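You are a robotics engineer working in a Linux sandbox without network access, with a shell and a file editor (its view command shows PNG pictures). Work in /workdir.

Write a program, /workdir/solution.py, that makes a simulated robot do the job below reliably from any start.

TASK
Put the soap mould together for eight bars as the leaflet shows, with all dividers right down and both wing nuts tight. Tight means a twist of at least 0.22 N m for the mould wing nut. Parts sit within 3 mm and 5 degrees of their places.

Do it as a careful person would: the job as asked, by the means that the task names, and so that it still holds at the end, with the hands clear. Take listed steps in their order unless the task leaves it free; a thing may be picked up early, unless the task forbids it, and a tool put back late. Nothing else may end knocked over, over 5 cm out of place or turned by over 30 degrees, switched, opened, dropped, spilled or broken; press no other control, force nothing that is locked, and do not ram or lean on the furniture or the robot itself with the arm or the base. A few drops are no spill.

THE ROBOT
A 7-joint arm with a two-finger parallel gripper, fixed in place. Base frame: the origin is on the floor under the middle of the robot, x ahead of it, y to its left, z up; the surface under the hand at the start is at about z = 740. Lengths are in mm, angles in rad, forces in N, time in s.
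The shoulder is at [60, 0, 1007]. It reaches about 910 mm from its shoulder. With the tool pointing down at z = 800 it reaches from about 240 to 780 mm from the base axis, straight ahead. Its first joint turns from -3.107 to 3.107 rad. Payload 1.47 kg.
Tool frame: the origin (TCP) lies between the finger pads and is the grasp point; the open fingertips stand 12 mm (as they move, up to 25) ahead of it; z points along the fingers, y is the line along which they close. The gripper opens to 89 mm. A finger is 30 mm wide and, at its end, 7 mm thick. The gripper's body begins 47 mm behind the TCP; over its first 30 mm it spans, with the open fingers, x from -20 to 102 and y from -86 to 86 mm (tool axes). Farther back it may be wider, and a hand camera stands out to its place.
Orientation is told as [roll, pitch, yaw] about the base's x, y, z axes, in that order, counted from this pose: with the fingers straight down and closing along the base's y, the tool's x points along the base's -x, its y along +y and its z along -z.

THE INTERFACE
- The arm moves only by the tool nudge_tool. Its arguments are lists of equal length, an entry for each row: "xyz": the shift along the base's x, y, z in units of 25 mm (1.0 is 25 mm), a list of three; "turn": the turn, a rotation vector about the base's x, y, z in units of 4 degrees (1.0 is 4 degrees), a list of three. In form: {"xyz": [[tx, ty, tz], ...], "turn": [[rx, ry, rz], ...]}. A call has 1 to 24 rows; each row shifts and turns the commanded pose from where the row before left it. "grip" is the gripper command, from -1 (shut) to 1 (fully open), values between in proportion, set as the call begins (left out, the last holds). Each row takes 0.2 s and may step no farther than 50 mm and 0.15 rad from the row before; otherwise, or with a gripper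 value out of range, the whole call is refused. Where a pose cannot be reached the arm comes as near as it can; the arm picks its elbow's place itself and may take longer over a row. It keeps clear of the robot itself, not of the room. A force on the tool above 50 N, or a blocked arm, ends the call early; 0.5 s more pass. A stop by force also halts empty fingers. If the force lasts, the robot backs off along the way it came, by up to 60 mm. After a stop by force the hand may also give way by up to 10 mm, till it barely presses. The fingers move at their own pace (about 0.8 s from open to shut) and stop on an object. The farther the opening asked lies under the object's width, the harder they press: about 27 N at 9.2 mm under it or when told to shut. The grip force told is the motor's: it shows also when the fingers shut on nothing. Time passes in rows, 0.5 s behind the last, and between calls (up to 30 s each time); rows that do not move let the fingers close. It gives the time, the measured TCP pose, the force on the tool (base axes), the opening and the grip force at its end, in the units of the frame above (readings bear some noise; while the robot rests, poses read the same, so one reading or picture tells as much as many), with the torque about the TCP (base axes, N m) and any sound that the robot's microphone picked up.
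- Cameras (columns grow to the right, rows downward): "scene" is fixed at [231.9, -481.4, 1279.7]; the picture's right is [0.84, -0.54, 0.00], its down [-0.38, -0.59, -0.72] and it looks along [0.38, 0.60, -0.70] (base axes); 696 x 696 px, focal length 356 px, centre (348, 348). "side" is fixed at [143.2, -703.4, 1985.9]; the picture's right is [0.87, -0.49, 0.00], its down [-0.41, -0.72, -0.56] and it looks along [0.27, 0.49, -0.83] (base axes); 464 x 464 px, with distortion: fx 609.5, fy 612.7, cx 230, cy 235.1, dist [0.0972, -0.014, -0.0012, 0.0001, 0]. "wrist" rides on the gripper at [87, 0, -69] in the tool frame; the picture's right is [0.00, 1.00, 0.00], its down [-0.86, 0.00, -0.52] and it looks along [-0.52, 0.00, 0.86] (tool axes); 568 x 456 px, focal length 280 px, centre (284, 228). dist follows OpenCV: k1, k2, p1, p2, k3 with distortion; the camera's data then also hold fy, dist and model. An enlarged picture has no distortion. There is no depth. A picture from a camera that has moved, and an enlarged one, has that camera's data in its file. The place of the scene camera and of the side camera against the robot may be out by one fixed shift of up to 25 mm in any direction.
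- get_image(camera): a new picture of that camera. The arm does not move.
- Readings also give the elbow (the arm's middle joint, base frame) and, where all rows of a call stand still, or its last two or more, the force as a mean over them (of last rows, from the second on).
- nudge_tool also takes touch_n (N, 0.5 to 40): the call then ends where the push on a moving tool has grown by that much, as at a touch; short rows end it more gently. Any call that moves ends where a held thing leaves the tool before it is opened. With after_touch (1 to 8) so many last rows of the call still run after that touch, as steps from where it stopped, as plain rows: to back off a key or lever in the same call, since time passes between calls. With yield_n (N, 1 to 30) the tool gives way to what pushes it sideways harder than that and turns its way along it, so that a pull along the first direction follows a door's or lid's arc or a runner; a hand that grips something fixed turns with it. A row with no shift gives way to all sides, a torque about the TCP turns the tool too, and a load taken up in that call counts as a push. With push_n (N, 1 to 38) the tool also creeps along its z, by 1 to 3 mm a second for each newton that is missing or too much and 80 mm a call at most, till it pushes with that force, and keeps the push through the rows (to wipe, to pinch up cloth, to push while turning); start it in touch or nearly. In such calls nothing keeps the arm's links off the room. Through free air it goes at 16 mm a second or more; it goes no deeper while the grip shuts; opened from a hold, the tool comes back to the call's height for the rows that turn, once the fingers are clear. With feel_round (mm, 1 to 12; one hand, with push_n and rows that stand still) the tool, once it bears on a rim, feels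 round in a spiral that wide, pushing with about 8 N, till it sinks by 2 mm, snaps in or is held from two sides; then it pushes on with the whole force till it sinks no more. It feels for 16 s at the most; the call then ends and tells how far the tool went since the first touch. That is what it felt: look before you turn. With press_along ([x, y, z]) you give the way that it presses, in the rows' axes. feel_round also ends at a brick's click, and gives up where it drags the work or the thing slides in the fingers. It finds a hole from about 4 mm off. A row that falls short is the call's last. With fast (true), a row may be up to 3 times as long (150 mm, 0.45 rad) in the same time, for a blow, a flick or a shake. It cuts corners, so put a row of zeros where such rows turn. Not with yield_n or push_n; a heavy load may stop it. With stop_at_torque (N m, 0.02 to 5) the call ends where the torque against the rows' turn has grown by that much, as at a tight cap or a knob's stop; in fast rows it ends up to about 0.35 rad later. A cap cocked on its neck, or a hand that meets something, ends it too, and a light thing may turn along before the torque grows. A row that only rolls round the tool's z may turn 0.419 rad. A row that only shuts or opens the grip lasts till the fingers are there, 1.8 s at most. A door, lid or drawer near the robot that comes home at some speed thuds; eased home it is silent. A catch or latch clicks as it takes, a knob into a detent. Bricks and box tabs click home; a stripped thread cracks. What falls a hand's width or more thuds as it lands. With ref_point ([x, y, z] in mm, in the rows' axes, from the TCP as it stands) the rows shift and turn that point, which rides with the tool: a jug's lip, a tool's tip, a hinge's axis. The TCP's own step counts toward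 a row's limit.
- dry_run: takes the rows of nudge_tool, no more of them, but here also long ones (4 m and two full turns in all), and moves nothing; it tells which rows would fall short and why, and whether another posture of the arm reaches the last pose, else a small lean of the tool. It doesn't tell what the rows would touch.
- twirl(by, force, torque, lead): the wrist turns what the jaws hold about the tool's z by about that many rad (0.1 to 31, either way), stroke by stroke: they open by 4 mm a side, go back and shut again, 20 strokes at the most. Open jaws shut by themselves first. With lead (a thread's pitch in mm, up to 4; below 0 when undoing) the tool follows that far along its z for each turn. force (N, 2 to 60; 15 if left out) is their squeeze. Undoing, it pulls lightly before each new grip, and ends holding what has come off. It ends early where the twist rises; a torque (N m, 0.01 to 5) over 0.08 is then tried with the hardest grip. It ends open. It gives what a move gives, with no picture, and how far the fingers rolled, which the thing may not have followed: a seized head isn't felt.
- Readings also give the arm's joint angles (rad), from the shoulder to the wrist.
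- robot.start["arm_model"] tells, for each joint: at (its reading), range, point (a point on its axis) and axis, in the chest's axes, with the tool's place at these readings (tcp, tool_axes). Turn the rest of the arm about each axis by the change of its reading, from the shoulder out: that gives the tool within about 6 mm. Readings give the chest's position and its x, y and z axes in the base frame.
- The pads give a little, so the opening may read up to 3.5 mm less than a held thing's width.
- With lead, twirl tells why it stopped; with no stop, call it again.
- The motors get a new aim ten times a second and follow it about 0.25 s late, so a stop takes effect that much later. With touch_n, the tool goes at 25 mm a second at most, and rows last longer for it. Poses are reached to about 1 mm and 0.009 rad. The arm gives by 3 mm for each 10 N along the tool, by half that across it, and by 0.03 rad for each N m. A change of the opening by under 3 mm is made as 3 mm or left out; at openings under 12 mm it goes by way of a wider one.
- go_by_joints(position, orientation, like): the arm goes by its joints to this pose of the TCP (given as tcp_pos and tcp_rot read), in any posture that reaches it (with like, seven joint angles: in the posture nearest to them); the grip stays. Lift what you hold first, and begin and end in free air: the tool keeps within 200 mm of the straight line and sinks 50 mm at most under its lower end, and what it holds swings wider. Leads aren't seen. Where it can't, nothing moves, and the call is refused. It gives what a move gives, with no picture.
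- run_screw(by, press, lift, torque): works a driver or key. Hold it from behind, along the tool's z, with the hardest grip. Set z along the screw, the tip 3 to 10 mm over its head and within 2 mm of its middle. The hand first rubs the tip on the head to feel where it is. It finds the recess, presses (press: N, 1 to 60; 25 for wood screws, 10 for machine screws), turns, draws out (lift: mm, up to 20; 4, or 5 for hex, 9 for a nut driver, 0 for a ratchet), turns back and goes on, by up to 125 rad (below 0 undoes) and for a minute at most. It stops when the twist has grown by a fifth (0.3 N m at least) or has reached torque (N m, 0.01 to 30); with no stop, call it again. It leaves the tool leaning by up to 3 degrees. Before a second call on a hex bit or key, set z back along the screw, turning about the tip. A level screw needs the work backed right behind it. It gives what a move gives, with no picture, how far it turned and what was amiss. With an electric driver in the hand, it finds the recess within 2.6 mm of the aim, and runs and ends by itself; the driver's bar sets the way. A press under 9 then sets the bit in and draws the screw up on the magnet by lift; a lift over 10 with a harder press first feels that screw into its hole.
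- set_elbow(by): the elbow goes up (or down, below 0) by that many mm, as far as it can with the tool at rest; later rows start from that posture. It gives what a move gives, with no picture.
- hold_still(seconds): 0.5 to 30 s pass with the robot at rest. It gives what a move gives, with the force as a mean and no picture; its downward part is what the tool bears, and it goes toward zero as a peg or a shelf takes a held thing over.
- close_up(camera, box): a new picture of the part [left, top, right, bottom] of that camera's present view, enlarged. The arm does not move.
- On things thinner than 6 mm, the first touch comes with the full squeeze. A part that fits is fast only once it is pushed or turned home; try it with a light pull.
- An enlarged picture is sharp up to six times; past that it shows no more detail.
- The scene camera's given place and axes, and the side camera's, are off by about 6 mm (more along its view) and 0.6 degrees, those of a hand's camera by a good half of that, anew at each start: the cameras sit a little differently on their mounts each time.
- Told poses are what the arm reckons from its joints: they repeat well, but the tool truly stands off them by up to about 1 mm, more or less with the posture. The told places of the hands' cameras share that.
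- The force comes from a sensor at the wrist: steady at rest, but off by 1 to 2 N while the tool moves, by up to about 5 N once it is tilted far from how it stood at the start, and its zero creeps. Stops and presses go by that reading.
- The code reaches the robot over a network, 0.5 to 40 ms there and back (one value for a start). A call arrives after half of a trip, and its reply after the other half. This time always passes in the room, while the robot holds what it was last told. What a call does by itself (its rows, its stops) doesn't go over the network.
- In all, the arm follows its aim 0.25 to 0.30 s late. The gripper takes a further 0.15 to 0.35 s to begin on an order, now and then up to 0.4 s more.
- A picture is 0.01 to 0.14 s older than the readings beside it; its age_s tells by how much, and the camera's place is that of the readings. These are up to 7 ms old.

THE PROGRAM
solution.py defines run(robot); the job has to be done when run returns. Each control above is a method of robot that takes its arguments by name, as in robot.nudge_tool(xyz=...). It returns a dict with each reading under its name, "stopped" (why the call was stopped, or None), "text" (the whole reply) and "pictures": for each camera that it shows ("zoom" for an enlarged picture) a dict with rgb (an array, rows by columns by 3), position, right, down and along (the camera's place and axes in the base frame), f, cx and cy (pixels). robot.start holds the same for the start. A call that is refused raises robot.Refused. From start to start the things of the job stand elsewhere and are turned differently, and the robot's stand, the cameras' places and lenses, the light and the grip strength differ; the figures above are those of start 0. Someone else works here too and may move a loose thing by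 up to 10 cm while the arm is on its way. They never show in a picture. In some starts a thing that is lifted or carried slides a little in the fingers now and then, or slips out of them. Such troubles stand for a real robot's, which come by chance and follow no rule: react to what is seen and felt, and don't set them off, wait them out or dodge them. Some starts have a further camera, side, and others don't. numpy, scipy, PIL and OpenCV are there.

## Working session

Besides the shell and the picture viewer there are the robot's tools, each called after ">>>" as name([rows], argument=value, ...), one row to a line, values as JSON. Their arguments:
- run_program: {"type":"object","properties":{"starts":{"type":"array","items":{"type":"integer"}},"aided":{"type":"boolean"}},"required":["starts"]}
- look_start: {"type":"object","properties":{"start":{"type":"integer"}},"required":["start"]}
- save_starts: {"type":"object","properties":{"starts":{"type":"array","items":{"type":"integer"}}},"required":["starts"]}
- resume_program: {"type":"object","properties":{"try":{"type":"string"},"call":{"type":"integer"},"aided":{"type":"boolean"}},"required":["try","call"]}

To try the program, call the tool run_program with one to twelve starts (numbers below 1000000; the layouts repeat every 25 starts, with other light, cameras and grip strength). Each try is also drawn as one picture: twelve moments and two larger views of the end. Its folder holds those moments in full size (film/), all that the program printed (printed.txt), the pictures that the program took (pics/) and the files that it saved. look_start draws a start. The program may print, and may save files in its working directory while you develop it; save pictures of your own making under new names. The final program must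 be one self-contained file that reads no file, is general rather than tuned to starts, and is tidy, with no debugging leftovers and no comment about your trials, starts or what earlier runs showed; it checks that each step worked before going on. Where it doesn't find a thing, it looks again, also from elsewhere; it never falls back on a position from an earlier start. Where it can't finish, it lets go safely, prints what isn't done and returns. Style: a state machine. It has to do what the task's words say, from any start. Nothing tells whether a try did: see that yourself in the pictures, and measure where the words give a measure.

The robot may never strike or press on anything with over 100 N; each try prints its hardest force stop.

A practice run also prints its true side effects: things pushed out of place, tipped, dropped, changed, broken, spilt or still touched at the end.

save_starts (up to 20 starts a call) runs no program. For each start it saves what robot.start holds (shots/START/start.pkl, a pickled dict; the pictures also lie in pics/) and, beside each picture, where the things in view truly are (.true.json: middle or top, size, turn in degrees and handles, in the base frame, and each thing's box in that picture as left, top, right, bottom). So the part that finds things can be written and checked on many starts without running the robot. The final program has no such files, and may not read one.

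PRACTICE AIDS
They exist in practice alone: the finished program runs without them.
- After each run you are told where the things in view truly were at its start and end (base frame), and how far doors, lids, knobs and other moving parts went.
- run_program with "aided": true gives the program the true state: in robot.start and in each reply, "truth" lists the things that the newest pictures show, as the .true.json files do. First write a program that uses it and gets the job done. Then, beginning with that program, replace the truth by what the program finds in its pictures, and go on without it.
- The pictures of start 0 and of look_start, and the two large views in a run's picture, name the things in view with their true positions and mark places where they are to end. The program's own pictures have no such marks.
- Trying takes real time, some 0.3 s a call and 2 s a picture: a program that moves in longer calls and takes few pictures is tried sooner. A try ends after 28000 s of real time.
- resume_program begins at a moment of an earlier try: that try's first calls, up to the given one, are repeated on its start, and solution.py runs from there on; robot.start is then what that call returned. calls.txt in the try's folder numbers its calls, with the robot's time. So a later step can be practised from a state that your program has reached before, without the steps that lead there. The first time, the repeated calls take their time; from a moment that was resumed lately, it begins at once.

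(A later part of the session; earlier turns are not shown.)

```bash
cd /workdir && cat src/h_job.py
```

```text
# ---------------------------------------------------------------- the job

PATIENCE, SETBACK_EFFORT = 150, 5
RELEASE_HEIGHT = 16.0
CARRY_MARGIN = 22.0
ACROSS_TRIES = (0, 0.7, -0.7, 0, 1.3, -1.3, 0.4, -0.4, 1.9, -1.9)
HOLE_TRIES = [(0, 0)] + [(radius * math.cos(angle), radius * math.sin(angle))
                         for radius, count in ((1.1, 6), (2.1, 9)) for angle in np.arange(count) * 2 * math.pi / count]
JAM_TRIES = ((0, 0), (0, 0), (0.8, 0), (-0.8, 0), (0, 0.7), (0, -0.7), (1.6, 0), (-1.6, 0))
TIGHT = 0.34


class Job(Bench):
    """A state machine: each state is a method that gives the next state, or None at the end."""

    def __init__(self, robot):
        super().__init__(robot)
        self.refusal = robot.Refused
        self.plan = self.offset = self.scene = None
        self.nut = self.seat = self.nut_grasp = self.axis = None
        self.effort = 0

    def run(self):
        """Steps through the states; gives up where much effort has brought no further part into the mould."""
        state, most_placed = self.survey, 0
        while state:
            try:
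                state = state()
            except (Trouble, self.refusal) as trouble:
                self.count_setback(trouble)
                state = self.recover
            self.effort += 1
            if len(self.placed) > most_placed:
                self.effort, most_placed = 0, len(self.placed)
            if state and self.effort > PATIENCE:
                state = self.give_up()

    def count_setback(self, reason):
        print("Setback:", reason)
        self.effort += SETBACK_EFFORT

    # -- getting to know the table

    def survey(self):
        arm = self.arm
        arm.grip(FULL_OPENING)
        arm.unwind(SURVEY_SPOTS[0][0] * DEG)
        views = self.scan_table()
        frame = self.find_base(views)
        if frame is None:
            raise Trouble("the base of the mould is not to be seen")
        self.base, middle = Body(BASE, frame), frame[:3, 3]
        turned = [self.view_from(pose(np.r_[middle[:2], 935], tool_axes(arm.bearing(middle) + turn)))
                  for turn in (math.pi / 2, -math.pi / 2)]
        if not self.calibrate(views + turned):
            self.base = None
            raise Trouble("the pictures of the base do not agree")
        self.find_parts(views)
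        return self.choose

    def choose(self):
        """Picks the next step of the leaflet and the part for it."""
        empty = [seat for seat in self.seats if not seat.part]
        if not empty:
            return self.finish
        shape = empty[0].shape
        in_the_way = [seat for seat in self.seats[self.seats.index(empty[0]):] if seat.part and seat.shape is not shape]
        if in_the_way:
            return self.undo(in_the_way[-1])
        seats = [seat for seat in empty if seat.shape is shape]
        parts = [part for part in self.loose if part.shape is shape]
        if not parts:
            return self.search
        if shape is NUT:
            self.nut, self.seat = parts[0], seats[0]
            return self.study_nut
        self.plan = plan_seating(self.arm, self.base, parts, seats, self.things)
        for part in parts:
            self.plan = self.plan or plan_shifting(self.arm, self.base, part, seats, self.things)
        return self.approach if self.plan else self.lose(parts[0], "cannot be taken as it seems to lie")

    def undo(self, seat):
        """Takes a part out again, because one that has to go in before it has come out of its seat."""
        if seat.shape is NUT:
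            return self.give_up
        part = self.unseat(seat)
        self.plan = plan_shifting(self.arm, self.base, part, [seat], self.things)
        return self.approach if self.plan else self.give_up

    # -- boards

    def approach(self):
        """Brings the hand in front of the part and makes sure that it is still there."""
        part, grasp = self.plan.part, self.plan.grasp
        part.pose = expected = part.pose @ self.plan.symmetry
        self.arm.grip(grasp.opening)
        view = self.view_from(part.pose @ grasp.closing @ shift(z=-STANDOFF))
        starts = [expected]
        if part.shape in (SIDE, END) and abs(expected[2, 2]) > 0.95:
            starts.append(expected @ turned_over(part.shape, EZ))
        match = self.eye.best_fit([view], part, starts, where_seen(part), self.things, (4, 2.5, 1.5, 0.8))
        if match.seen > 30 and not match.convincing:
            part.pose = expected
            return self.lose(part)
        distance, angle = gap(expected @ grasp.closing, part.pose @ grasp.closing)
        return self.take if distance < 8 and angle < 5 * DEG else self.choose

    def take(self):
        arm, part, grasp = self.arm, self.plan.part, self.plan.grasp
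        target = part.pose @ grasp.closing
        arm.line(target @ shift(z=-36), step=15)
        if not arm.line(target, step=4, touch_n=5) and gap(arm.tool, target)[0] > 2.5:
            raise Trouble("the fingers met something beside the " + part.shape.name)
        arm.grip(0)
        if abs(arm.opening - grasp.width + 0.8) > 3:
            raise Trouble("the fingers have not closed on the " + part.shape.name)
        off = change_between(target, arm.tool) * (1, 0, 1, 0, 1, 0)
        part.pose, part.held, arm.holding = inv(nudged(grasp.holding, off)), True, True
        if not arm.line(shift(z=25) @ arm.aim, step=6, touch_n=15):
            raise Trouble("the %s is stuck" % part.shape.name)
        return self.carry if self.plan.seat else self.put_down

    def home(self):
        """Where the held part is to end: between the grooves that take it, as they really stand."""
        seat = self.plan.seat
        goal, holders = seat.pose, {END: SIDE, CROSS_DIVIDER: SIDE, LONG_DIVIDER: END}.get(seat.shape)
        if holders:
            ends = [apply(inv(goal) @ holder.part.pose, (apply(inv(holder.pose), goal[:3, 3])[0], 2, 0))
                    for holder in self.seats if holder.shape is holders]
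            left, right = sorted(ends, key=lambda end: end[0])
            goal = goal @ flat_pose(0, (left[1] + right[1]) / 2, 0, math.atan2(*(right - left)[1::-1]))
        return self.base.pose @ goal

    def poised(self, heights, along=0.0, across=(0.0, 0.0)):
        """The tool's pose that holds the part's two lower corners, the far one first, so high over the seat's mouth."""
        part = self.plan.part
        length, _, height = part.shape.size
        far = -math.copysign(1, inv(part.pose)[0, 3])
        turn = far * np.array([0, heights[1] - heights[0], across[0] - across[1]]) / length
        offset = pose((far * along, np.mean(across), self.plan.seat.entry + np.mean(heights)), rot(turn))
        return self.home() @ shift(z=-height) @ offset @ shift(z=height) @ inv(part.pose)

    def carry(self):
        """Brings the part over its seat, clear of the studs, and checks both in pictures."""
        part = self.plan.part
        rise = STUD_HEIGHT + 10 - (0 if part.shape is SIDE else WALL_HEIGHT)
        self.go(self.poised((rise, rise)), CARRY_MARGIN)
        if part.shape.colour != "wood":
            along = inv(part.pose)[0, 3]
            belied = self.sight_load().belied
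            part.pose = part.pose @ shift(inv(part.pose)[0, 3] - along)
            if belied or self.has_slid():
                return self.reset_grip
        if not self.mould_stands():
            self.count_setback("the mould is not as it was")
            return self.find_mould
        return self.thread_bar if part.shape is BAR else self.touch_off

    def has_slid(self):
        distance, angle = gap(inv(self.plan.part.pose), self.plan.grasp.holding)
        return distance > 8 or angle > 4 * DEG

    def reset_grip(self):
        """Stands a part that may have slid on the table to take it anew; a divider stays between the fingers for that."""
        arm, part, grasp = self.arm, self.plan.part, self.plan.grasp
        self.count_setback("the %s has to be gripped anew" % part.shape.name)
        target, hang = plan_standing(arm, part.shape, grasp, self.things), 0.4 * part.shape.size[0]
        part.pose = inv(grasp.holding)
        self.go(shift(z=hang) @ target, hang)
        arm.line(shift(z=-3) @ target, step=2.5, touch_n=8)
        if part.shape not in DIVIDERS:
            part.pose, part.held = target @ part.pose, False
            self.let_go(grasp.opening)
            return self.inspect
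        arm.holding = False
        arm.grip(grasp.width + 8)
        arm.line(target, step=3, touch_n=6)
        arm.holding = True
        arm.grip(0)
        arm.line(shift(z=20) @ target, step=6)
        starts = [part.pose @ shift(along) for along in (0, -4, 4, -8, 8, -13, 13, -19, 19)]
        if self.eye.best_fit([arm.look()], part, starts, slack(3, 0.1, 0.3, 0.1, 0.15, 0.1), self.things,
                             (3, 1.5, 0.8)).share > 0.8:
            along = shift(inv(part.pose)[0, 3] - grasp.holding[0, 3])
            self.plan.grasp = replace(grasp, closing=along @ grasp.closing, holding=along @ grasp.holding)
        part.pose = inv(self.plan.grasp.holding)
        return self.carry

    def touch_off(self):
        """Presses the board's lower edge down beside its groove, which levels it and tells its height."""
        arm, part, seat = self.arm, self.plan.part, self.plan.seat
        aside = (math.copysign(0.4 * part.shape.size[1] + 4, inv(seat.pose)[1, 3]),) * 2
        for _ in range(3):
            if not arm.line(self.poised((20, 20), 0, aside), self.poised((14, 14), 0, aside), step=4, touch_n=3):
                break
            arm.line(self.poised((5, 5), 0, aside), step=2.5, touch_n=3)
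            arm.line(self.poised((-4, -4), 0, aside), step=1, touch_n=6)
            excess = arm.press() - self.poised((0, 0))[2, 3]
            level = pose(arm.tool[:3, 3], self.home()[:3, :3])
            tilt = rot_vector((inv(level) @ arm.tool @ part.pose)[:3, :3]) * EY
            part.pose = inv(arm.tool) @ shift(z=-excess) @ level @ spin(-tilt) @ inv(level) @ arm.tool @ part.pose
            if self.has_slid():
                break
            arm.line(self.poised((3.5, 3.5), 0, aside), step=3)
            if abs(excess) < 2.5:
                arm.line(self.poised((3.5, 3.5)), step=3)
                self.sight_mould()
                return self.enter
        arm.line(shift(z=30) @ arm.aim, step=6)
        return self.reset_grip

    def dip(self, start, stop):
        """Swings a corner down from one pose to the other, feeling for an edge under it; tells whether it got there."""
        arm = self.arm
        arm.line(start, step=2, turn=0.01)
        if arm.follow([blend(start, stop, share) for share in np.linspace(0.1, 1, 10)], touch_n=2.5, stop_at_torque=0.14):
            return True
        arm.line(start)
        return False

    def enter(self):
        """Sets the far corner into its groove, moves it to the groove's end and then lowers the near corner."""
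        arm, shape = self.arm, self.plan.part.shape
        back, forth = {SIDE: (-3, 5), LONG_DIVIDER: (-1.4, 2.4)}.get(shape, (-1.8, 2))
        for far in ACROSS_TRIES:
            if self.dip(self.poised((2.5, 2.5), back, (far, far)), self.poised((-3, 2.5), back, (far, far))):
                break
        else:
            raise Trouble("the %s does not find its groove" % shape.name)
        middle, ahead = (self.poised((-3, 2.5), along, (far, far)) for along in (0, forth))
        touched = not arm.line(ahead, step=0.6, touch_n=3)
        along = unit(ahead[:3, 3] - middle[:3, 3]) @ (arm.tool - middle)[:3, 3] + 0.2 if touched else forth
        for near in ACROSS_TRIES:
            across = far, 0.6 * far + near
            if self.dip(self.poised((-3, 2.5), along, across), self.poised((-3, -3), along, across)):
                self.offset = along - 0.8 if touched and shape is SIDE else 0, 0.7 * np.array(across)
                return self.sink
        raise Trouble("the %s does not find its second groove" % shape.name)

    def thread_bar(self):
        """Finds the stud with the bar's hole."""
        arm = self.arm
        if not arm.line(self.poised((4, 4)), step=4, touch_n=3):
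            raise Trouble("the clamp bar touched the stud too early")
        self.sight_mould()
        for along, across in HOLE_TRIES:
            arm.line(self.poised((2, 2), along, (across, across)))
            if arm.line(self.poised((-4, -4), along, (across, across)), step=0.9, touch_n=3):
                self.offset = 0.7 * along, 0.7 * np.array([across, across])
                return self.sink
            arm.line(self.poised((2, 2), along, (across, across)))
        raise Trouble("the clamp bar does not find its stud")

    def sink(self):
        """Lowers the part, easing it past whatever it catches on, and lets go.

        A board between the loose sides is let go a little above its place: held fast, it would lever them over.
        """
        arm, part, seat = self.arm, self.plan.part, self.plan.seat
        along, across = self.offset
        height = (0 if part.shape in (SIDE, BAR) else RELEASE_HEIGHT) - seat.entry
        for ahead, aside in JAM_TRIES:
            goal = self.poised((height, height), along + ahead, across + aside)
            arm.line(shift(z=arm.aim[2, 3] - goal[2, 3]) @ goal, step=0.8, touch_n=6)
            if not arm.line(shift(z=-3) @ goal, step=2, touch_n=5):
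                arm.press()
            excess = arm.tool[2, 3] - goal[2, 3]
            if excess < 4:
                break
            arm.line(shift(z=3.5) @ arm.aim)
        self.settle_in(part, seat, self.home())
        self.let_go(self.plan.grasp.opening)
        return self.choose if part.shape in (SIDE, BAR) and abs(excess) < 1.5 else self.press_home

    def settle_in(self, part, seat, frame):
        part.pose, part.held, part.carrier, seat.part = inv(self.base.pose) @ frame, False, self.base, part
        self.loose.remove(part)

    def let_go(self, opening):
        arm = self.arm
        arm.holding = False
        arm.line(pose(np.r_[arm.aim[:2, 3], arm.tool[2, 3]], arm.aim[:3, :3]))
        arm.grip(opening)
        arm.line(arm.aim @ shift(z=-STANDOFF), step=10)

    def press_home(self):
        """Presses on the part's top with the fingertips and feels whether it is right down."""
        arm, part, seat = self.arm, self.plan.part, self.plan.seat
        level, heights = apply(self.base.pose, seat.pose[:3, 3])[2], []
        arm.line(shift(z=seat.entry / 2) @ arm.aim)
        arm.grip(0)
        upright = pose(axes=tool_axes(arm.bearing(arm.aim[:3, 3]) + arm.heading(arm.aim)))
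        leans = [blend(upright, arm.aim, share)[:3, :3] for share in np.linspace(0, 1.2, 7)]
        for share in (-0.3, 0.3):
            spot = apply(part.frame, (share * part.shape.size[0], 0, 0))
            tools = [pose(spot - fingertip_reach(0) * axes[:, 2], axes) for axes in leans]
            tools = [shift(z=level - apply(tool, corners(finger_boxes(0)[0]))[:, 2].min()) @ tool for tool in tools]
            for tool in [tool for tool in tools if strain(arm, tool, seat.entry + 6) < math.inf][:1]:
< truncated lines 299-301 >
...             arm.line(shift(z=-5) @ tool, step=step, touch_n=6)
                heights.append(arm.tool[2, 3] - tool[2, 3])
                arm.line(shift(z=seat.entry + 6) @ tool, step=10)
        if heights and max(np.abs(heights)) < 2.2 and not self.sight_mould()[part].belied:
            return self.choose
        self.count_setback("%s is not right down" % seat.name)
        self.unseat(seat)
        part.pose = shift(z=np.mean(heights or [0])) @ part.pose
        return self.inspect

    def unseat(self, seat):
        part, seat.part = seat.part, None
        part.pose, part.carrier = part.frame, None
        self.loose.append(part)
        return part

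    def put_down(self):
        """Sets the part down where it can be taken in a better way; in a slot it is then leant against the pegs."""
        arm, part, rest = self.arm, self.plan.part, self.plan.rest
        self.go(shift(z=28) @ rest[0] @ inv(part.pose))
        self.sight_load()
        for aside in (0, 3, -3, 6, -6):
            way = [shift(*aside * rest[0][:3, 1] * (1, 1, 0)) @ frame @ inv(part.pose) for frame in rest]
            arm.line(shift(z=26) @ way[0], step=3)
            if arm.line(shift(z=5) @ way[0], step=2, touch_n=2.5):
                arm.lower(12, 2, step=0.7)
            excess = arm.tool[2, 3] - way[0][2, 3]
            if len(rest) == 1 or excess < 9:
                break
            arm.line(shift(z=12) @ arm.aim, step=3)
        if len(rest) > 1:
            arm.follow([shift(z=excess + 1) @ tool for tool in way[:-2]], touch_n=2)
        part.pose, part.held = rest[-1], False
        self.let_go(self.plan.grasp.width + 14)
        return self.inspect

    def inspect(self):
        """Looks from two sides at a part that has been set down."""
        arm, part = self.arm, self.plan.part
        arm.grip(FULL_OPENING)
        top, turn = apply(part.pose, corners(part.shape.bounds))[:, 2].max(), rot(EZ * arm.bearing(part.middle))
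        views = [self.view_from(self.overhead(part.middle + turn @ (-20, aside, 0), top + 190)) for aside in (-70, 70)]
        if not self.eye.fit(views, {part: AT_REST}, self.things, (6, 4, 2.5, 1.5, 1))[part].convincing:
            return self.lose(part)
        return self.choose

    # -- setbacks

    def lose(self, part, why="is not where it was"):
        """Forgets a loose part that is not where it was thought to be, and has it looked for round that place."""
        self.count_setback("a %s %s" % (part.shape.name, why))
        self.scene = self.arm.tool[:3, 3] if part.held else part.middle
        self.loose.remove(part)
        return self.search

    def take_stock(self, views):
        """Checks the known things against the views; follows a mould that has moved and forgets parts that are gone."""
        base = self.base
        matches = self.sight_mould(views)
        whole = self.mould_match(matches)
        if whole.seen > 150 and whole.share < 0.55:
            frame = self.find_base(views)
            if frame is None:
                raise Trouble("the base of the mould is not to be seen")
            base.pose = min((frame, frame @ HALF_TURN), key=lambda option: gap(option, base.pose)[1])
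            matches = self.sight_mould(views)
        for seat in self.seats:
            if seat.part in matches and matches[seat.part].belied:
                seat.part = None
        for part in self.loose[:]:
            if not part.held and part.shape is not NUT:
                trial = Body(part.shape, part.pose)
                if self.eye.fit(views, {trial: where_seen(part)}, self.others(part), (3, 1.5, 1))[trial].belied:
                    self.loose.remove(part)

    def lacking(self):
        """The shapes of the parts that are neither in the mould nor known to lie anywhere."""
        shapes = [seat.shape for seat in self.seats if not seat.part]
        for part in self.loose:
            shapes.remove(part.shape)
        return shapes

    def gather(self, views, area):
        """Takes stock and looks for every part that is lacking; one that turns up in its seat counts as placed."""
        self.take_stock(views)
        for shape in self.lacking():
            part = self.find_stray(views, shape, area)
            if part:
                self.loose.append(part)
                for seat, turn in itertools.product(self.seats, symmetries(shape)):
                    distance, angle = gap(self.base.pose @ seat.pose, part.frame @ turn)
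                    if seat.shape is shape is not NUT and not seat.part and distance < 2.5 and angle < 3 * DEG:
                        self.settle_in(part, seat, part.frame @ turn)

    def search(self):
        """Looks round the place of a setback and, if a part is still lacking, all over the table."""
        self.arm.grip(FULL_OPENING)
        place, self.scene = self.scene, None
        if place is not None:
            self.gather(self.scan_round(place), (place[:2] - 230, place[:2] + 230))
        for mirrored in (False, True):
            if self.lacking():
                self.gather(self.scan_table(mirrored), WORK_AREA)
        if self.lacking():
            print("Not to be found:", ", ".join(shape.name for shape in self.lacking()))
            return self.give_up
        return self.choose

    def find_mould(self):
        """Looks for the mould with the part in the hand."""
        self.take_stock(self.scan_round(self.base.pose[:3, 3], 1130))
        return self.carry_nut if self.load.shape is NUT else self.carry

    def recover(self):
        """Frees the hand after a setback and picks the job up again."""
        arm, load = self.arm, self.load
        held, arm.holding = arm.holding, False
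        arm.rest()
        if load and held and arm.opening > 1.2:
            arm.holding = True
            arm.line(shift(z=60) @ arm.aim, step=6)
            self.ease_wrist()
            if load.shape is NUT:
                return self.put_nut_down
            return self.reset_grip if self.plan.seat else self.put_down
        self.scene = arm.tool[:3, 3]
        if load:
            self.loose.remove(load)
        self.let_go(WING_SPAN + 10 if self.axis is not None else arm.opening + 8)
        self.ease_wrist()
        if self.axis is not None:
            return self.rejoin_nut
        return self.search if self.base else self.survey

    def ease_wrist(self):
        arm = self.arm
        if abs(arm.joints[4]) > 2 or arm.joints[5] < 0 or abs(arm.joints[6]) > 3:
            arm.unwind(arm.bearing(arm.tool[:3, 3]))

    def give_up(self):
        """Sets down what the hand holds, takes the hand clear and tells what is not done."""
        arm = self.arm
        print("Not done:", ", ".join(seat.name for seat in self.seats if not seat.part))
        try:
            if self.load:
                spot = free_spots(arm, self.things, 1)[0]
                self.go(pose(spot + (0, 0, 200), arm.aim[:3, :3]))
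                arm.lower(200, 3, step=4)
            self.let_go(WING_SPAN + 20)
        except (Trouble, self.refusal) as trouble:
            print("The hand may not be clear:", trouble)

    def finish(self):
        """Takes the hand clear and has a last look."""
        self.go(self.overhead(self.base.pose[:3, 3], 1100))
        print("The mould is together." if self.mould_stands() else "The mould does not look as the leaflet shows it.")

    # -- the wing nuts

    def study_nut(self):
        """Looks closely at how the nut rests, from above and from where the hand will take it."""
        arm, nut = self.arm, self.nut
        expected, level = nut.middle, Relief(self.others(nut)).under(nut.middle)
        arm.grip(50)
        self.go(self.overhead(expected, level + 200))
        views = [self.close_view(nut, 90)]
        share = self.outline(views).search(nut, level)
        if share > 0.3 and norm((nut.middle - expected)[:2]) > 20:
            return self.study_nut
        if share < 0.6:
            return self.lose(nut)
        grasp = plan_nut_grasp(arm, nut, self.things)
        if grasp:
            self.go(shift(z=40) @ grasp.tool)
            views.append(self.close_view(nut))
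            outline = self.outline(views)
            if outline.fit(nut, slack(3, 3, 3, 10, 10, 10), level) < 0.88 and outline.search(nut, level) < 0.7:
                return self.lose(nut)
            grasp = plan_nut_grasp(arm, nut, self.things, grasp.tool)
        self.nut_grasp = grasp
        return self.take_nut if grasp else self.lose(nut, "cannot be taken as it seems to lie")

    def take_nut(self):
        """Takes the nut with the fingertips right down on what it lies on."""
        arm, nut, grasp = self.arm, self.nut, self.nut_grasp
        arm.grip(grasp.opening)
        self.go(shift(z=24) @ grasp.tool, 3)
        if arm.lower(21, 5, step=3):
            raise Trouble("the fingers met something beside the wing nut")
        arm.settle(shift(z=2) @ grasp.tool, 0.4)
        if arm.lower(4.5, 3, step=0.5):
            arm.line(shift(z=1.2) @ arm.aim)
        arm.grip(0)
        if abs(arm.opening - grasp.width + 0.5) > 2.5:
            raise Trouble("the fingers have not closed on the wing nut")
        nut.pose, nut.held, arm.holding = inv(arm.tool) @ nut.pose, True, True
        if not arm.line(shift(z=30) @ arm.aim, step=6, touch_n=15):
            raise Trouble("the wing nut is stuck")
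        self.sight_nut(slack(2, 2, 2, 8, 8, 8))
        return self.carry_nut if grasp.for_screwing else self.put_nut_down

    def put_nut_down(self):
        arm, nut = self.arm, self.nut
        target = plan_nut_rest(arm, nut, self.things)
        if target is None:
            print("There is no room to set the wing nut down")
            return self.give_up
        self.go(shift(z=14) @ target)
        self.sight_nut(slack(2, 2, 2, 8, 8, 8))
        if not arm.lower(apply(arm.aim @ nut.pose, np.concatenate(NUT_PIECES))[:, 2].min() - TABLE_Z - 4, 4, step=3):
            arm.lower(7, 3, step=0.6)
        nut.pose, nut.held, arm.holding = arm.tool @ nut.pose, False, False
        arm.grip(arm.opening + 14)
        arm.line(shift(z=50) @ arm.aim, step=10)
        return self.study_nut

    def sight_nut(self, freedom):
        """Fits the held nut to a picture; a poor fit leaves its pose as it was."""
        nut, before = self.nut, self.nut.pose
        if self.outline([self.close_view(nut)]).fit(nut, freedom) < 0.8:
            nut.pose = before

    def stud_hold(self, heading, height, offset=(0, 0)):
        """The tool's pose that holds the nut upright, this high over the tip of the stud."""
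        top = apply(self.base.pose @ self.seat.pose, (*offset, self.seat.entry + height))
        axes = tool_axes(self.arm.bearing(top) + heading)
        return pose(top - axes @ self.nut.pose[:3, 3], axes)

    def carry_nut(self):
        arm, nut, heading = self.arm, self.nut, 110 * DEG
        self.go(self.stud_hold(heading, 8))
        if not self.mould_stands():
            self.count_setback("the mould is not as it was")
            return self.find_mould
        self.sight_nut(slack(1, 0.3, 1, 1, 3, 3))
        if nut.pose[2, 2] > -math.cos(7 * DEG):
            raise Trouble("the wing nut has tipped in the fingers")
        for offset in HOLE_TRIES:
            arm.line(self.stud_hold(heading, 2, offset))
            arm.line(self.stud_hold(heading, -7, offset), step=0.8, touch_n=3)
            if arm.tool[2, 3] < self.stud_hold(heading, -3.3)[2, 3]:
                return self.start_nut
            arm.line(self.stud_hold(heading, 2, offset))
        raise Trouble("the wing nut does not find its stud")

    def twist(self, axis, angle, step=0.2, **options):
        """Turns the hand round the stud, clockwise from above for an angle above zero."""
        count = math.ceil(abs(angle) / step)
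        return self.arm.follow([shift(*axis) @ spin(-EZ * angle * (k + 1) / count) @ shift(*-axis) @ self.arm.aim
                                for k in range(count)], **options)

    def start_nut(self):
        """Turns the nut under a light push until the thread has it."""
        arm, nut = self.arm, self.nut
        for _ in range(3):
            axis = apply(arm.tool, nut.pose[:3, 3])
            self.twist(axis, arm.heading(arm.tool) + 110 * DEG, push_n=4)
            arm.rest()
            arm.aim = arm.tool.copy()
            if not arm.line(shift(z=3) @ arm.aim, step=0.6, touch_n=4):
                self.axis = apply(arm.tool, nut.pose[:3, 3])
                nut.pose, nut.held, arm.holding = arm.tool @ nut.pose, False, False
                return self.screw
            self.twist(axis, arm.heading(arm.tool) - 110 * DEG)
            arm.lower(8, 3, step=0.8)
        raise Trouble("the wing nut does not take the thread")

    def regrip(self):
        """Opens wide enough to pass the wings, goes back half a turn and takes the hub again."""
        arm = self.arm
        arm.grip(WING_SPAN + 10)
        level = apply(self.base.pose @ self.seat.pose, (0, 0, 2.5 + fingertip_reach(2 * HUB_RADIUS)))[2]
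        arm.line(pose(np.r_[self.axis[:2], level], tool_axes(arm.bearing(self.axis) + arm.heading(arm.tool))))
        self.twist(self.axis, -math.pi, 0.35)
        arm.grip(0)
        if abs(arm.opening - 2 * HUB_RADIUS) > 4:
            if arm.opening < HUB_RADIUS:
                self.axis = None
                self.loose.remove(self.nut)
            raise Trouble("the fingers have not closed on the wing nut")

    def rejoin_nut(self):
        """Comes back over a nut that is on its thread, with the hand turned anew."""
        arm = self.arm
        self.go(pose(self.axis + (0, 0, 60), tool_axes(arm.bearing(self.axis) - 60 * DEG - 20 * DEG * (self.effort % 3))))
        self.sight_mould()
        self.axis = apply(self.base.pose, self.seat.pose[:3, 3])
        return self.screw

    def screw(self):
        """Runs the nut down by half turns until the twist grows."""
        arm = self.arm
        for _ in range(24):
            self.regrip()
            before = arm.force
            if not self.twist(self.axis, math.pi, stop_at_torque=0.12):
                return self.tighten
            self.axis[:2] += np.clip(0.06 * (arm.force - before)[:2], -0.4, 0.4)
        raise Trouble("the wing nut does not come down")

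    def tighten(self):
        arm, twists = self.arm, [0.0] * 3
        for _ in range(60):
            if arm.heading(arm.tool) < -115 * DEG:
                self.regrip()
            self.twist(self.axis, 3 * DEG)
            twists.append(arm.torque[2])
            if np.mean(twists[-4:]) > TIGHT:
                break
        else:
            raise Trouble("the wing nut does not get tight")
        self.settle_in(self.nut, self.seat, flat_pose(*apply(self.base.pose, self.seat.pose[:3, 3]), yaw_of(arm.tool)))
        self.axis = None
        self.let_go(WING_SPAN + 10)
        return self.choose


def run(robot):
    Job(robot).run()
```

```bash
cd /workdir && cat src/a_geometry.py src/b_shapes.py src/e_arm.py
```

```text
"""Puts the eight-bar soap mould together, step by step as its leaflet shows.

Lengths are in mm, angles in rad, forces in N. A pose is a 4 x 4 matrix. The frame of a
board-like part has its origin in the middle of its top face, x along it and z up.
"""
import functools
import itertools
import math
from dataclasses import dataclass, replace

import cv2
import numpy as np
from scipy import ndimage, optimize
from scipy.spatial.transform import Rotation

DEG = math.pi / 180
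EX, EY, EZ = np.eye(3)


# ---------------------------------------------------------------- poses

def rot(vector):
    return Rotation.from_rotvec(np.asarray(vector, float)).as_matrix()


def rot_vector(matrix):
    return Rotation.from_matrix(matrix).as_rotvec()


def pose(position=(0, 0, 0), axes=None):
    result = np.eye(4)
    result[:3, 3] = position
    if axes is not None:
        result[:3, :3] = axes
    return result


def flat_pose(x, y, z, yaw=0.0):
    return pose((x, y, z), rot(EZ * yaw))


def shift(x=0.0, y=0.0, z=0.0):
    return pose((x, y, z))


def spin(vector):
    return pose(axes=rot(vector))


def inv(frame):
    return pose(-frame[:3, :3].T @ frame[:3, 3], frame[:3, :3].T)


def apply(frame, points):
    return np.asarray(points, float) @ frame[:3, :3].T + frame[:3, 3]


def yaw_of(frame):
    return math.atan2(frame[1, 0], frame[0, 0])


def wrap(angle, period=2 * math.pi):
    return (angle + period / 2) % period - period / 2


def norm(vector):
    return float(np.linalg.norm(vector))


def unit(vectors):
    vectors = np.asarray(vectors, float)
    return vectors / (np.linalg.norm(vectors, axis=-1, keepdims=True) + 1e-12)


def gap(one, other):
    """Distance and angle between two poses."""
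    return norm(one[:3, 3] - other[:3, 3]), norm(rot_vector(one[:3, :3] @ other[:3, :3].T))


def blend(one, other, share):
    turn = rot_vector(other[:3, :3] @ one[:3, :3].T)
    return pose(one[:3, 3] + share * (other[:3, 3] - one[:3, 3]), rot(share * turn) @ one[:3, :3])


def box(x0, x1, y0, y1, z0, z1):
    return np.sort(np.array([[x0, y0, z0], [x1, y1, z1]], float), axis=0)


def grown(solids, margin):
    return solids + np.array([[-margin], [margin]])


def corners(bounds):
    return np.array(list(itertools.product(*bounds.T)))


# ---------------------------------------------------------------- shapes of the parts

class Shape:
    """A board with box-shaped cut-outs: its solid boxes and points along its outer edges."""

    def __init__(self, name, colour, size, cuts=(), extras=(), top=0.0):
        self.name, self.colour, self.size = name, colour, np.array(size, float)
        length, width, height = size
        self.bounds = box(-length / 2, length / 2, -width / 2, width / 2, top - height, top)
        self.solids = [self.bounds]
        for cut in cuts:
            self.solids = [rest for solid in self.solids for rest in self._without(solid, cut)]
        self._sample_edges()
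        self.middle = self.bounds.mean(axis=0)
        self.solids = np.array(self.solids + list(extras))
        self.hull = np.array([self.bounds] + list(extras))

    @staticmethod
    def _without(solid, cut):
        if np.any(cut[0] >= solid[1]) or np.any(cut[1] <= solid[0]):
            return [solid]
        pieces, core = [], solid.copy()
        for axis, end in itertools.product((2, 1, 0), (0, 1)):
            if core[0, axis] < cut[end, axis] < core[1, axis]:
                piece = core.copy()
                piece[1 - end, axis] = core[end, axis] = cut[end, axis]
                pieces.append(piece)
        return pieces

    def _filled(self, point):
        return any(np.all(point > solid[0]) and np.all(point < solid[1]) for solid in self.solids)

    def _sample_edges(self):
        """Edge points with their direction, the normals of both faces and the length they stand for."""
        marks = [np.unique([solid[:, axis] for solid in self.solids]) for axis in range(3)]
        samples = []
        for along, first, second in ((0, 1, 2), (1, 2, 0), (2, 0, 1)):
            way, one, two = np.eye(3)[[along, first, second]]
            for p, q in itertools.product(marks[first], marks[second]):
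                for start, stop in zip(marks[along], marks[along][1:]):
                    middle = way * (start + stop) / 2 + one * p + two * q
                    filled = [(a, b) for a in (-1, 1) for b in (-1, 1)
                              if self._filled(middle + 0.01 * (a * one + b * two))]
                    if len(filled) != 1 or stop - start < 3:
                        continue
                    span = stop - start - 2.4
                    count = max(3, int(span / 3))
                    for offset in (np.arange(count) + 0.5) / count - 0.5:
                        samples.append((middle + way * span * offset, way,
                                        -filled[0][0] * one, -filled[0][1] * two))
        self.points, self.ways, self.face_a, self.face_b = map(np.array, zip(*samples))

    def add_hole(self, radius):
        """Adds the rim of a round hole in the middle of the top face."""
        angles = np.linspace(0, 2 * math.pi, 20, endpoint=False)
        out = np.c_[np.cos(angles), np.sin(angles), 0 * angles]
        self.points = np.r_[self.points, radius * out]
        self.ways = np.r_[self.ways, np.cross(EZ, out)]
        self.face_a = np.r_[self.face_a, np.tile(EZ, (len(out), 1))]
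        self.face_b = np.r_[self.face_b, -out]
        return self


TABLE_Z = 740.0
BASE_HEIGHT = 21.0
GROOVE_Y, GROOVE_DEPTH = 67.0, 6.0
WALL_HEIGHT = 50.0
END_X = 107.8
CROSS_X = (-52.0, 0.0, 52.0)
STUD_X, STUD_HEIGHT = 122.0, 72.0
BAR_THICKNESS = 12.0

BASE = Shape("base", "dull wood", (292, 184, BASE_HEIGHT),
             [box(-134.6, 134.6, y - 7.6, y + 7.6, -GROOVE_DEPTH, 1) for y in (-GROOVE_Y, GROOVE_Y)],
             [box(x - 3, x + 3, -3, 3, 0, STUD_HEIGHT) for x in (-STUD_X, STUD_X)])
SIDE = Shape("long side", "wood", (268, 14, 56),
             [box(x - 6.6, x + 6.6, 2, 8, -57, 1) for x in (-END_X, END_X)]
             + [box(x - 2.6, x + 2.6, 2, 8, -57, 1) for x in CROSS_X])
END = Shape("short end", "wood", (129, 12, 50), [box(-2.6, 2.6, 2, 7, -51, 1)])
LONG_DIVIDER = Shape("long divider", "white", (210, 4, 50),
                     [box(x - 2.6, x + 2.6, -3, 3, -25.5, 1) for x in CROSS_X])
CROSS_DIVIDER = Shape("cross divider", "white", (129, 4, 50), [box(-2.6, 2.6, -3, 3, -51, -24.5)])
BAR = Shape("clamp bar", "teal", (172, 24, 20),
            [box(-75, 75, -13, 13, -21, -BAR_THICKNESS)]).add_hole(3.9)
HUB_RADIUS, HUB_HEIGHT, WING_SPAN, TIP_HEIGHT = 7.8, 9.5, 34.0, 13.2
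NUT = Shape("wing nut", "brass", (WING_SPAN, 2 * HUB_RADIUS, 18.6), top=18.6)
WING_OUTLINE = ((6, 2.4), (12.1, 4.1), (17, 11), (17, 15.4), (14, 18.6), (10.2, 17.6), (5.8, 9.6))
NUT_PIECES = [np.array([(HUB_RADIUS * math.cos(a), HUB_RADIUS * math.sin(a), z)
                        for a in np.arange(0, 360, 15) * DEG for z in (0, HUB_HEIGHT)])] + [
    np.array([(side * x, y, z) for x, z in WING_OUTLINE for y in (-1.4, 1.4)]) for side in (-1, 1)]
LEAFLET = Shape("leaflet", "printed white", (430, 10, 10), extras=[box(-215, 215, 0, 305, -30, 0)])
LEAFLET_SLOPE = 62 * DEG
RACK_FLOOR, PEG_HEIGHT = 6.0, 16.0
LONG_RACK = Shape("rack", "red", (180, 140, RACK_FLOOR), extras=[
    box(x - 7.5, x + 7.5, -70, 70, 0, PEG_HEIGHT) for x in (-79, 79)])
SHORT_RACK = Shape("rack", "red", (100, 212, RACK_FLOOR), extras=[
    box(x - 7.5, x + 7.5, -106, 106, 0, PEG_HEIGHT) for x in (-40, 40)])
WIDE_SLOTS = {LONG_RACK: (77.0, 50.0, 15.0), SHORT_RACK: (38.0, 88.0, 12.8)}  # x, y and width
DIVIDERS = (LONG_DIVIDER, CROSS_DIVIDER)


def turned_over(shape, axis, angle=math.pi):
    """A turn of the shape about an axis through its middle."""
    return shift(*shape.middle) @ spin(axis * angle) @ shift(*-shape.middle)


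def symmetries(shape):
    """The turns that leave a board looking the same."""
    return np.eye(4), turned_over(shape, EY if shape in (SIDE, END) else EZ)


@dataclass(eq=False)
class Body:
    """A thing and its pose: in the room, on the body that carries it, or in the tool frame while it is held."""
    shape: Shape
    pose: np.ndarray
    held: bool = False
    carrier: "Body" = None

    @property
    def frame(self):
        return self.carrier.frame @ self.pose if self.carrier else self.pose

    @property
    def middle(self):
        return apply(self.frame, self.shape.middle)


def fingertip_reach(opening):
    """How far the fingertips stand ahead of the TCP; the fingers swing on links."""
    return math.sqrt(55 ** 2 - (opening / 2 - 9.5) ** 2) - 30.0


def finger_boxes(opening):
    """Fingers and their links in the tool frame."""
    tip, half = fingertip_reach(opening), opening / 2
    pieces = ((15.5, 7, 0, 39), (9, 13, 9, 39), (15, 19, 39, 52), (13, 35, 50, 62), (13, 51, 59, 95))
    return np.array([box(-x, x, side * half, side * (half + y), tip - z0, tip - z1)
                     for side in (-1, 1) for x, y, z0, z1 in pieces])


HAND_BOXES = np.array([box(-25, 25, -52, 52, -90, -47), box(-37, 37, -52, 52, -150, -90),
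                       box(-56, -30, -16, 16, -117, -80), box(37, 80, -6, 6, -125, -90),
                       box(74, 108, -15, 15, -97, -64), box(-42, 42, -52, 52, -300, -150)])


# ---------------------------------------------------------------- the arm

DOWN = np.diag([-1.0, 1.0, -1.0])
FULL_OPENING = 88.8
CAMERA_TILT = 31.1 * DEG
LEAST_BEND, MOST_TWIST = 0.15, 2.95


def tool_axes(yaw, pitch=0.0, roll=0.0):
    """Fingers down with the camera's side towards `yaw`; a positive pitch swings the fingertips that way."""
    return rot(EZ * (yaw + math.pi)) @ DOWN @ rot(EY * pitch) @ rot(EX * roll)


class Trouble(Exception):
    """A step did not go as planned."""


class Arm:
    """Moves the tool along rows and keeps the newest readings."""

    def __init__(self, robot):
        self.robot = robot
        self.holding = False
        self.read(robot.start)
        self.aim = self.tool.copy()
        model = robot.start["arm_model"]
        chest = np.array(robot.start["chest position"], float)
        self.zero, self.limits = np.array(model["at"]), np.array(model["range"])
        self.pivots, self.hinges = np.array(model["point"]) + chest, unit(model["axis"])
        self.zero_tool = pose(np.array(model["tcp"]) + chest,
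                              Rotation.from_matrix(np.array(model["tool_axes"]).T).as_matrix())
        self.shoulder, elbow, wrist = self.pivots[[1, 3, 5]]
        self.upper_arm, self.forearm = norm(elbow - self.shoulder), norm(wrist - elbow)
        self.forearm_kink = math.acos(abs(unit(wrist - elbow) @ self.hinges[4]))
        in_tool = apply(inv(self.zero_tool), wrist)
        self.wrist_back, self.wrist_aside = -in_tool[2], norm(in_tool[:2])

    def read(self, reply):
        self.tool = pose(reply["tcp_pos"], Rotation.from_euler("xyz", reply["tcp_rot"]).as_matrix() @ DOWN)
        self.opening, self.joints = reply["opening"], np.array(reply["joint angles"])
        self.force, self.torque = np.array(reply["force"]), np.array(reply["wrist_torque"])
        self.text, self.stopped = reply["text"], reply["stopped"]

    # -- what the arm can do

    def spare_reach(self, tool):
        """By how much the arm is short of being stretched, or of being folded up, at this pose."""
        fingers = tool[:3, 2]
        to_wrist = tool[:3, 3] - self.wrist_back * fingers - self.shoulder
        along = to_wrist @ fingers
        stretch = math.hypot(along, norm(to_wrist - along * fingers) - self.wrist_aside)
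        to_camera = apply(tool, HAND_BOXES[4].mean(axis=0)) - self.shoulder
        return min(self.upper_arm + self.forearm - stretch, stretch - 140, norm(to_wrist[:2]) - 160, norm(to_camera[:2]) - 150)

    def bearing(self, point):
        return math.atan2(point[1] - self.shoulder[1], point[0] - self.shoulder[0])

    def heading(self, tool):
        """The hand's turn against the arm: 0 with the camera on the outer side; the wrist cannot pass pi."""
        upright = tool[:3, :3] @ tool_axes(self.bearing(tool[:3, 3])).T
        return math.atan2(upright[1, 0] - upright[0, 1], upright[0, 0] + upright[1, 1])

    def wrist(self, tool):
        """With the elbow up: how far the wrist is from straightening or bending back, and its last joint's turn."""
        fingers = tool[:3, 2]
        to_wrist = tool[:3, 3] - self.wrist_back * fingers - self.shoulder
        out = unit(to_wrist * (1, 1, 0))
        to_wrist = to_wrist - self.wrist_aside * unit(out - (out @ fingers) * fingers)
        out, distance = unit(to_wrist * (1, 1, 0)), norm(to_wrist)
        cosine = (self.forearm ** 2 + distance ** 2 - self.upper_arm ** 2) / (2 * self.forearm * distance)
        slope = math.asin(to_wrist[2] / distance) - math.acos(np.clip(cosine, -1, 1)) - self.forearm_kink
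        forearm, under = (math.cos(angle) * out + math.sin(angle) * EZ for angle in (slope, slope - math.pi / 2))
        heading, twist = self.heading(tool), math.atan2(forearm @ tool[:3, 1], forearm @ tool[:3, 0])
        return fingers @ under + 0.8 * abs(fingers @ np.cross(EZ, out)), heading + wrap(twist - heading)

    def forward(self, joints):
        frame, pivots, hinges = np.eye(4), [], []
        for pivot, hinge, angle in zip(self.pivots, self.hinges, joints - self.zero):
            pivots.append(apply(frame, pivot))
            hinges.append(frame[:3, :3] @ hinge)
            frame = frame @ shift(*pivot) @ spin(hinge * angle) @ shift(*-pivot)
        return frame @ self.zero_tool, np.array(pivots), np.array(hinges)

    def easy_posture(self, tool):
        """Joint angles for the pose, with the elbow up over the line from shoulder to hand."""
        joints = np.array([self.bearing(tool[:3, 3]), 0.1, 0, 1.9, 0, 1.2, -self.heading(tool)])
        freedom = np.array([1, 1, 0.15, 1, 1, 1, 1])
        for _ in range(60):
            reached, pivots, hinges = self.forward(joints)
            error = np.r_[tool[:3, 3] - reached[:3, 3], 300 * rot_vector(tool[:3, :3] @ reached[:3, :3].T)]
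            if norm(error) < 0.5:
                break
            slope = np.r_[np.cross(hinges, reached[:3, 3] - pivots).T, 300 * hinges.T] * freedom
            step = freedom * (slope.T @ np.linalg.solve(slope @ slope.T + 50 * np.eye(6), error))
            joints = np.clip(joints + step * min(1, 0.4 / np.abs(step).max()), *self.limits.T)
        return joints

    # -- moving

    @staticmethod
    def rows(start, poses):
        pairs = list(zip([start] + poses, poses))
        return {"xyz": [((b[:3, 3] - a[:3, 3]) / 25).tolist() for a, b in pairs],
                "turn": [(rot_vector(b[:3, :3] @ a[:3, :3].T) / (4 * DEG)).tolist() for a, b in pairs]}

    def follow(self, poses, **options):
        """Sends one row for each pose. Gives False where the way was ended early."""
        for first in range(0, len(poses), 24):
            start, part = self.aim, poses[first:first + 24]
            self.read(self.robot.nudge_tool(**self.rows(start, part), **options))
            self.aim = part[-1].copy()
            distance, angle = gap(self.aim, self.tool)
            if "out of reach" in self.text and (distance > 2.5 or angle > 0.03):
                self.aim = self.tool.copy()
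                raise Trouble("the arm falls short of a pose")
            if self.stopped and "on the row's line" in self.stopped:
                on_way = [blend(a, b, s) for a, b in zip([start] + part, part) for s in np.linspace(0, 1, 21)]
                self.aim = min(on_way, key=lambda frame: norm(gap(frame, self.tool) * np.array((1, 10))))
            elif self.stopped:
                self.aim = self.tool.copy()
            if self.holding and (self.opening < 1.2 or "left the tool" in (self.stopped or "")):
                self.holding = False
                raise Trouble("the part has left the fingers")
            if self.stopped:
                return False
        return True

    def between(self, start, target, step=40.0, turn=0.12):
        distance, angle = gap(start, target)
        count = max(1, math.ceil(max(distance / step, angle / turn)))
        return [blend(start, target, (k + 1) / count) for k in range(count)]

    def line(self, *targets, step=40.0, turn=0.12, **options):
        poses = []
        for start, target in zip((self.aim,) + targets, targets):
            poses += self.between(start, target, step, turn)
        return self.follow(poses, **options)

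    def polar(self, tool):
        """Bearing, distance and height of a pose, the hand's heading and its lean."""
        bearing, heading = self.bearing(tool[:3, 3]), self.heading(tool)
        lean = rot_vector(tool_axes(bearing + heading).T @ tool[:3, :3])
        return np.r_[bearing, norm(tool[:2, 3] - self.shoulder[:2]), tool[2, 3], heading, lean]

    def from_polar(self, values):
        bearing, distance, height, heading = values[:4]
        position = self.shoulder[:2] + distance * np.array([math.cos(bearing), math.sin(bearing)])
        return pose(np.r_[position, height], tool_axes(bearing + heading) @ rot(values[4:]))

    def eased(self, values):
        """The pose of these polar values, drawn in and leaning less as far as the arm's reach and its wrist ask."""
        values = values.copy()
        for _ in range(100):
            tool = self.from_polar(values)
            bend, twist = self.wrist(tool)
            if self.spare_reach(tool) < 8:
                values[1] += math.copysign(2, 500 - values[1])
            elif (bend < LEAST_BEND or abs(twist) > MOST_TWIST) and norm(values[4:]) > 0.02:
                values[4:] *= 0.95
            else:
                break
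        return tool

    def route(self, target, height, distances):
        """A way up to the height, round the shoulder within these distances, and out again to over the target."""
        first, last = self.polar(self.aim), self.polar(target)
        first[2], last[2] = max(first[2], height), max(last[2], height)
        stations = [first, last]
        if abs(first[0] - last[0]) > 0.15 or abs(first[3] - last[3]) > 0.3:
            stations[1:1] = first.copy(), last.copy()
            for station in stations[1:3]:
                station[1] = np.clip(station[1], *distances)
        way = [first]
        for start, stop in zip(stations, stations[1:]):
            count = math.ceil(np.max(np.abs(stop - start) / (0.07, 40, 40, 0.12, 0.1, 0.1, 0.1)))
            way += [start + (stop - start) * (k + 1) / count for k in range(count)]
        return [self.eased(values) for values in way]

    def travel(self, way, target):
        if not self.line(*way, step=48, turn=0.145):
            raise Trouble("the way was blocked: " + self.stopped)
        if abs(self.joints[2]) > 0.3 and target[2, 2] < -0.8:
            self.read(self.robot.set_elbow(by=100))
            self.aim = self.tool.copy()
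        if not self.line(target, step=20):
            raise Trouble("the way down was blocked: " + self.stopped)
        if 1.3 < gap(self.aim, self.tool)[0] < 5:
            self.aim = blend(self.aim, self.tool, 0.7)
            self.line(target)

    def settle(self, target, tolerance=0.4):
        """Goes to the pose and takes out what the readings show to be left over, sideways."""
        aim = target
        for _ in range(3):
            self.line(aim)
            error = target[:3, 3] - self.tool[:3, 3]
            if norm(error[:2]) < tolerance:
                break
            aim = shift(*np.clip(0.6 * error, -0.5, 0.5)) @ aim

    def lower(self, depth, force, step=1.0):
        """Goes straight down until it touches with this force; tells whether it did."""
        return not self.line(shift(z=-depth) @ self.aim, step=step, touch_n=force)

    def press(self):
        """Bears down on what it has just touched; gives the height at which that holds it."""
        self.line(shift(z=-2) @ self.aim, step=1)
        return self.tool[2, 3]

    def unwind(self, bearing):
        """Rises and goes by the joints into the easy posture at this bearing."""
        self.read(self.robot.nudge_tool(**self.rows(self.aim, self.between(
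            self.aim, shift(z=max(0.0, 1060 - self.aim[2, 3])) @ self.aim))))
        target = self.from_polar(np.array([bearing, 420, 1080, 0, 0, 0, 0]))
        orientation = Rotation.from_matrix(target[:3, :3] @ DOWN).as_euler("xyz")
        self.aim = self.tool.copy()
        self.read(self.robot.go_by_joints(position=target[:3, 3].tolist(), orientation=orientation.tolist(),
                                          like=self.easy_posture(target).tolist()))
        self.aim = self.tool.copy() if self.stopped else target

    def grip(self, opening):
        self.follow([self.aim], grip=float(np.clip(2 * opening / FULL_OPENING - 1, -1, 1)))

    def rest(self, seconds=0.5):
        self.read(self.robot.hold_still(seconds=seconds))

    def look(self, window=None):
        """A picture of the wrist camera, or an enlarged one of a window of it."""
        if window is None:
            picture = self.robot.get_image(camera="wrist")["pictures"]["wrist"]
        else:
            picture = self.robot.close_up(camera="wrist", box=[int(edge) for edge in window])["pictures"]["zoom"]
        return View(picture, self.tool.copy(), self.opening)
```

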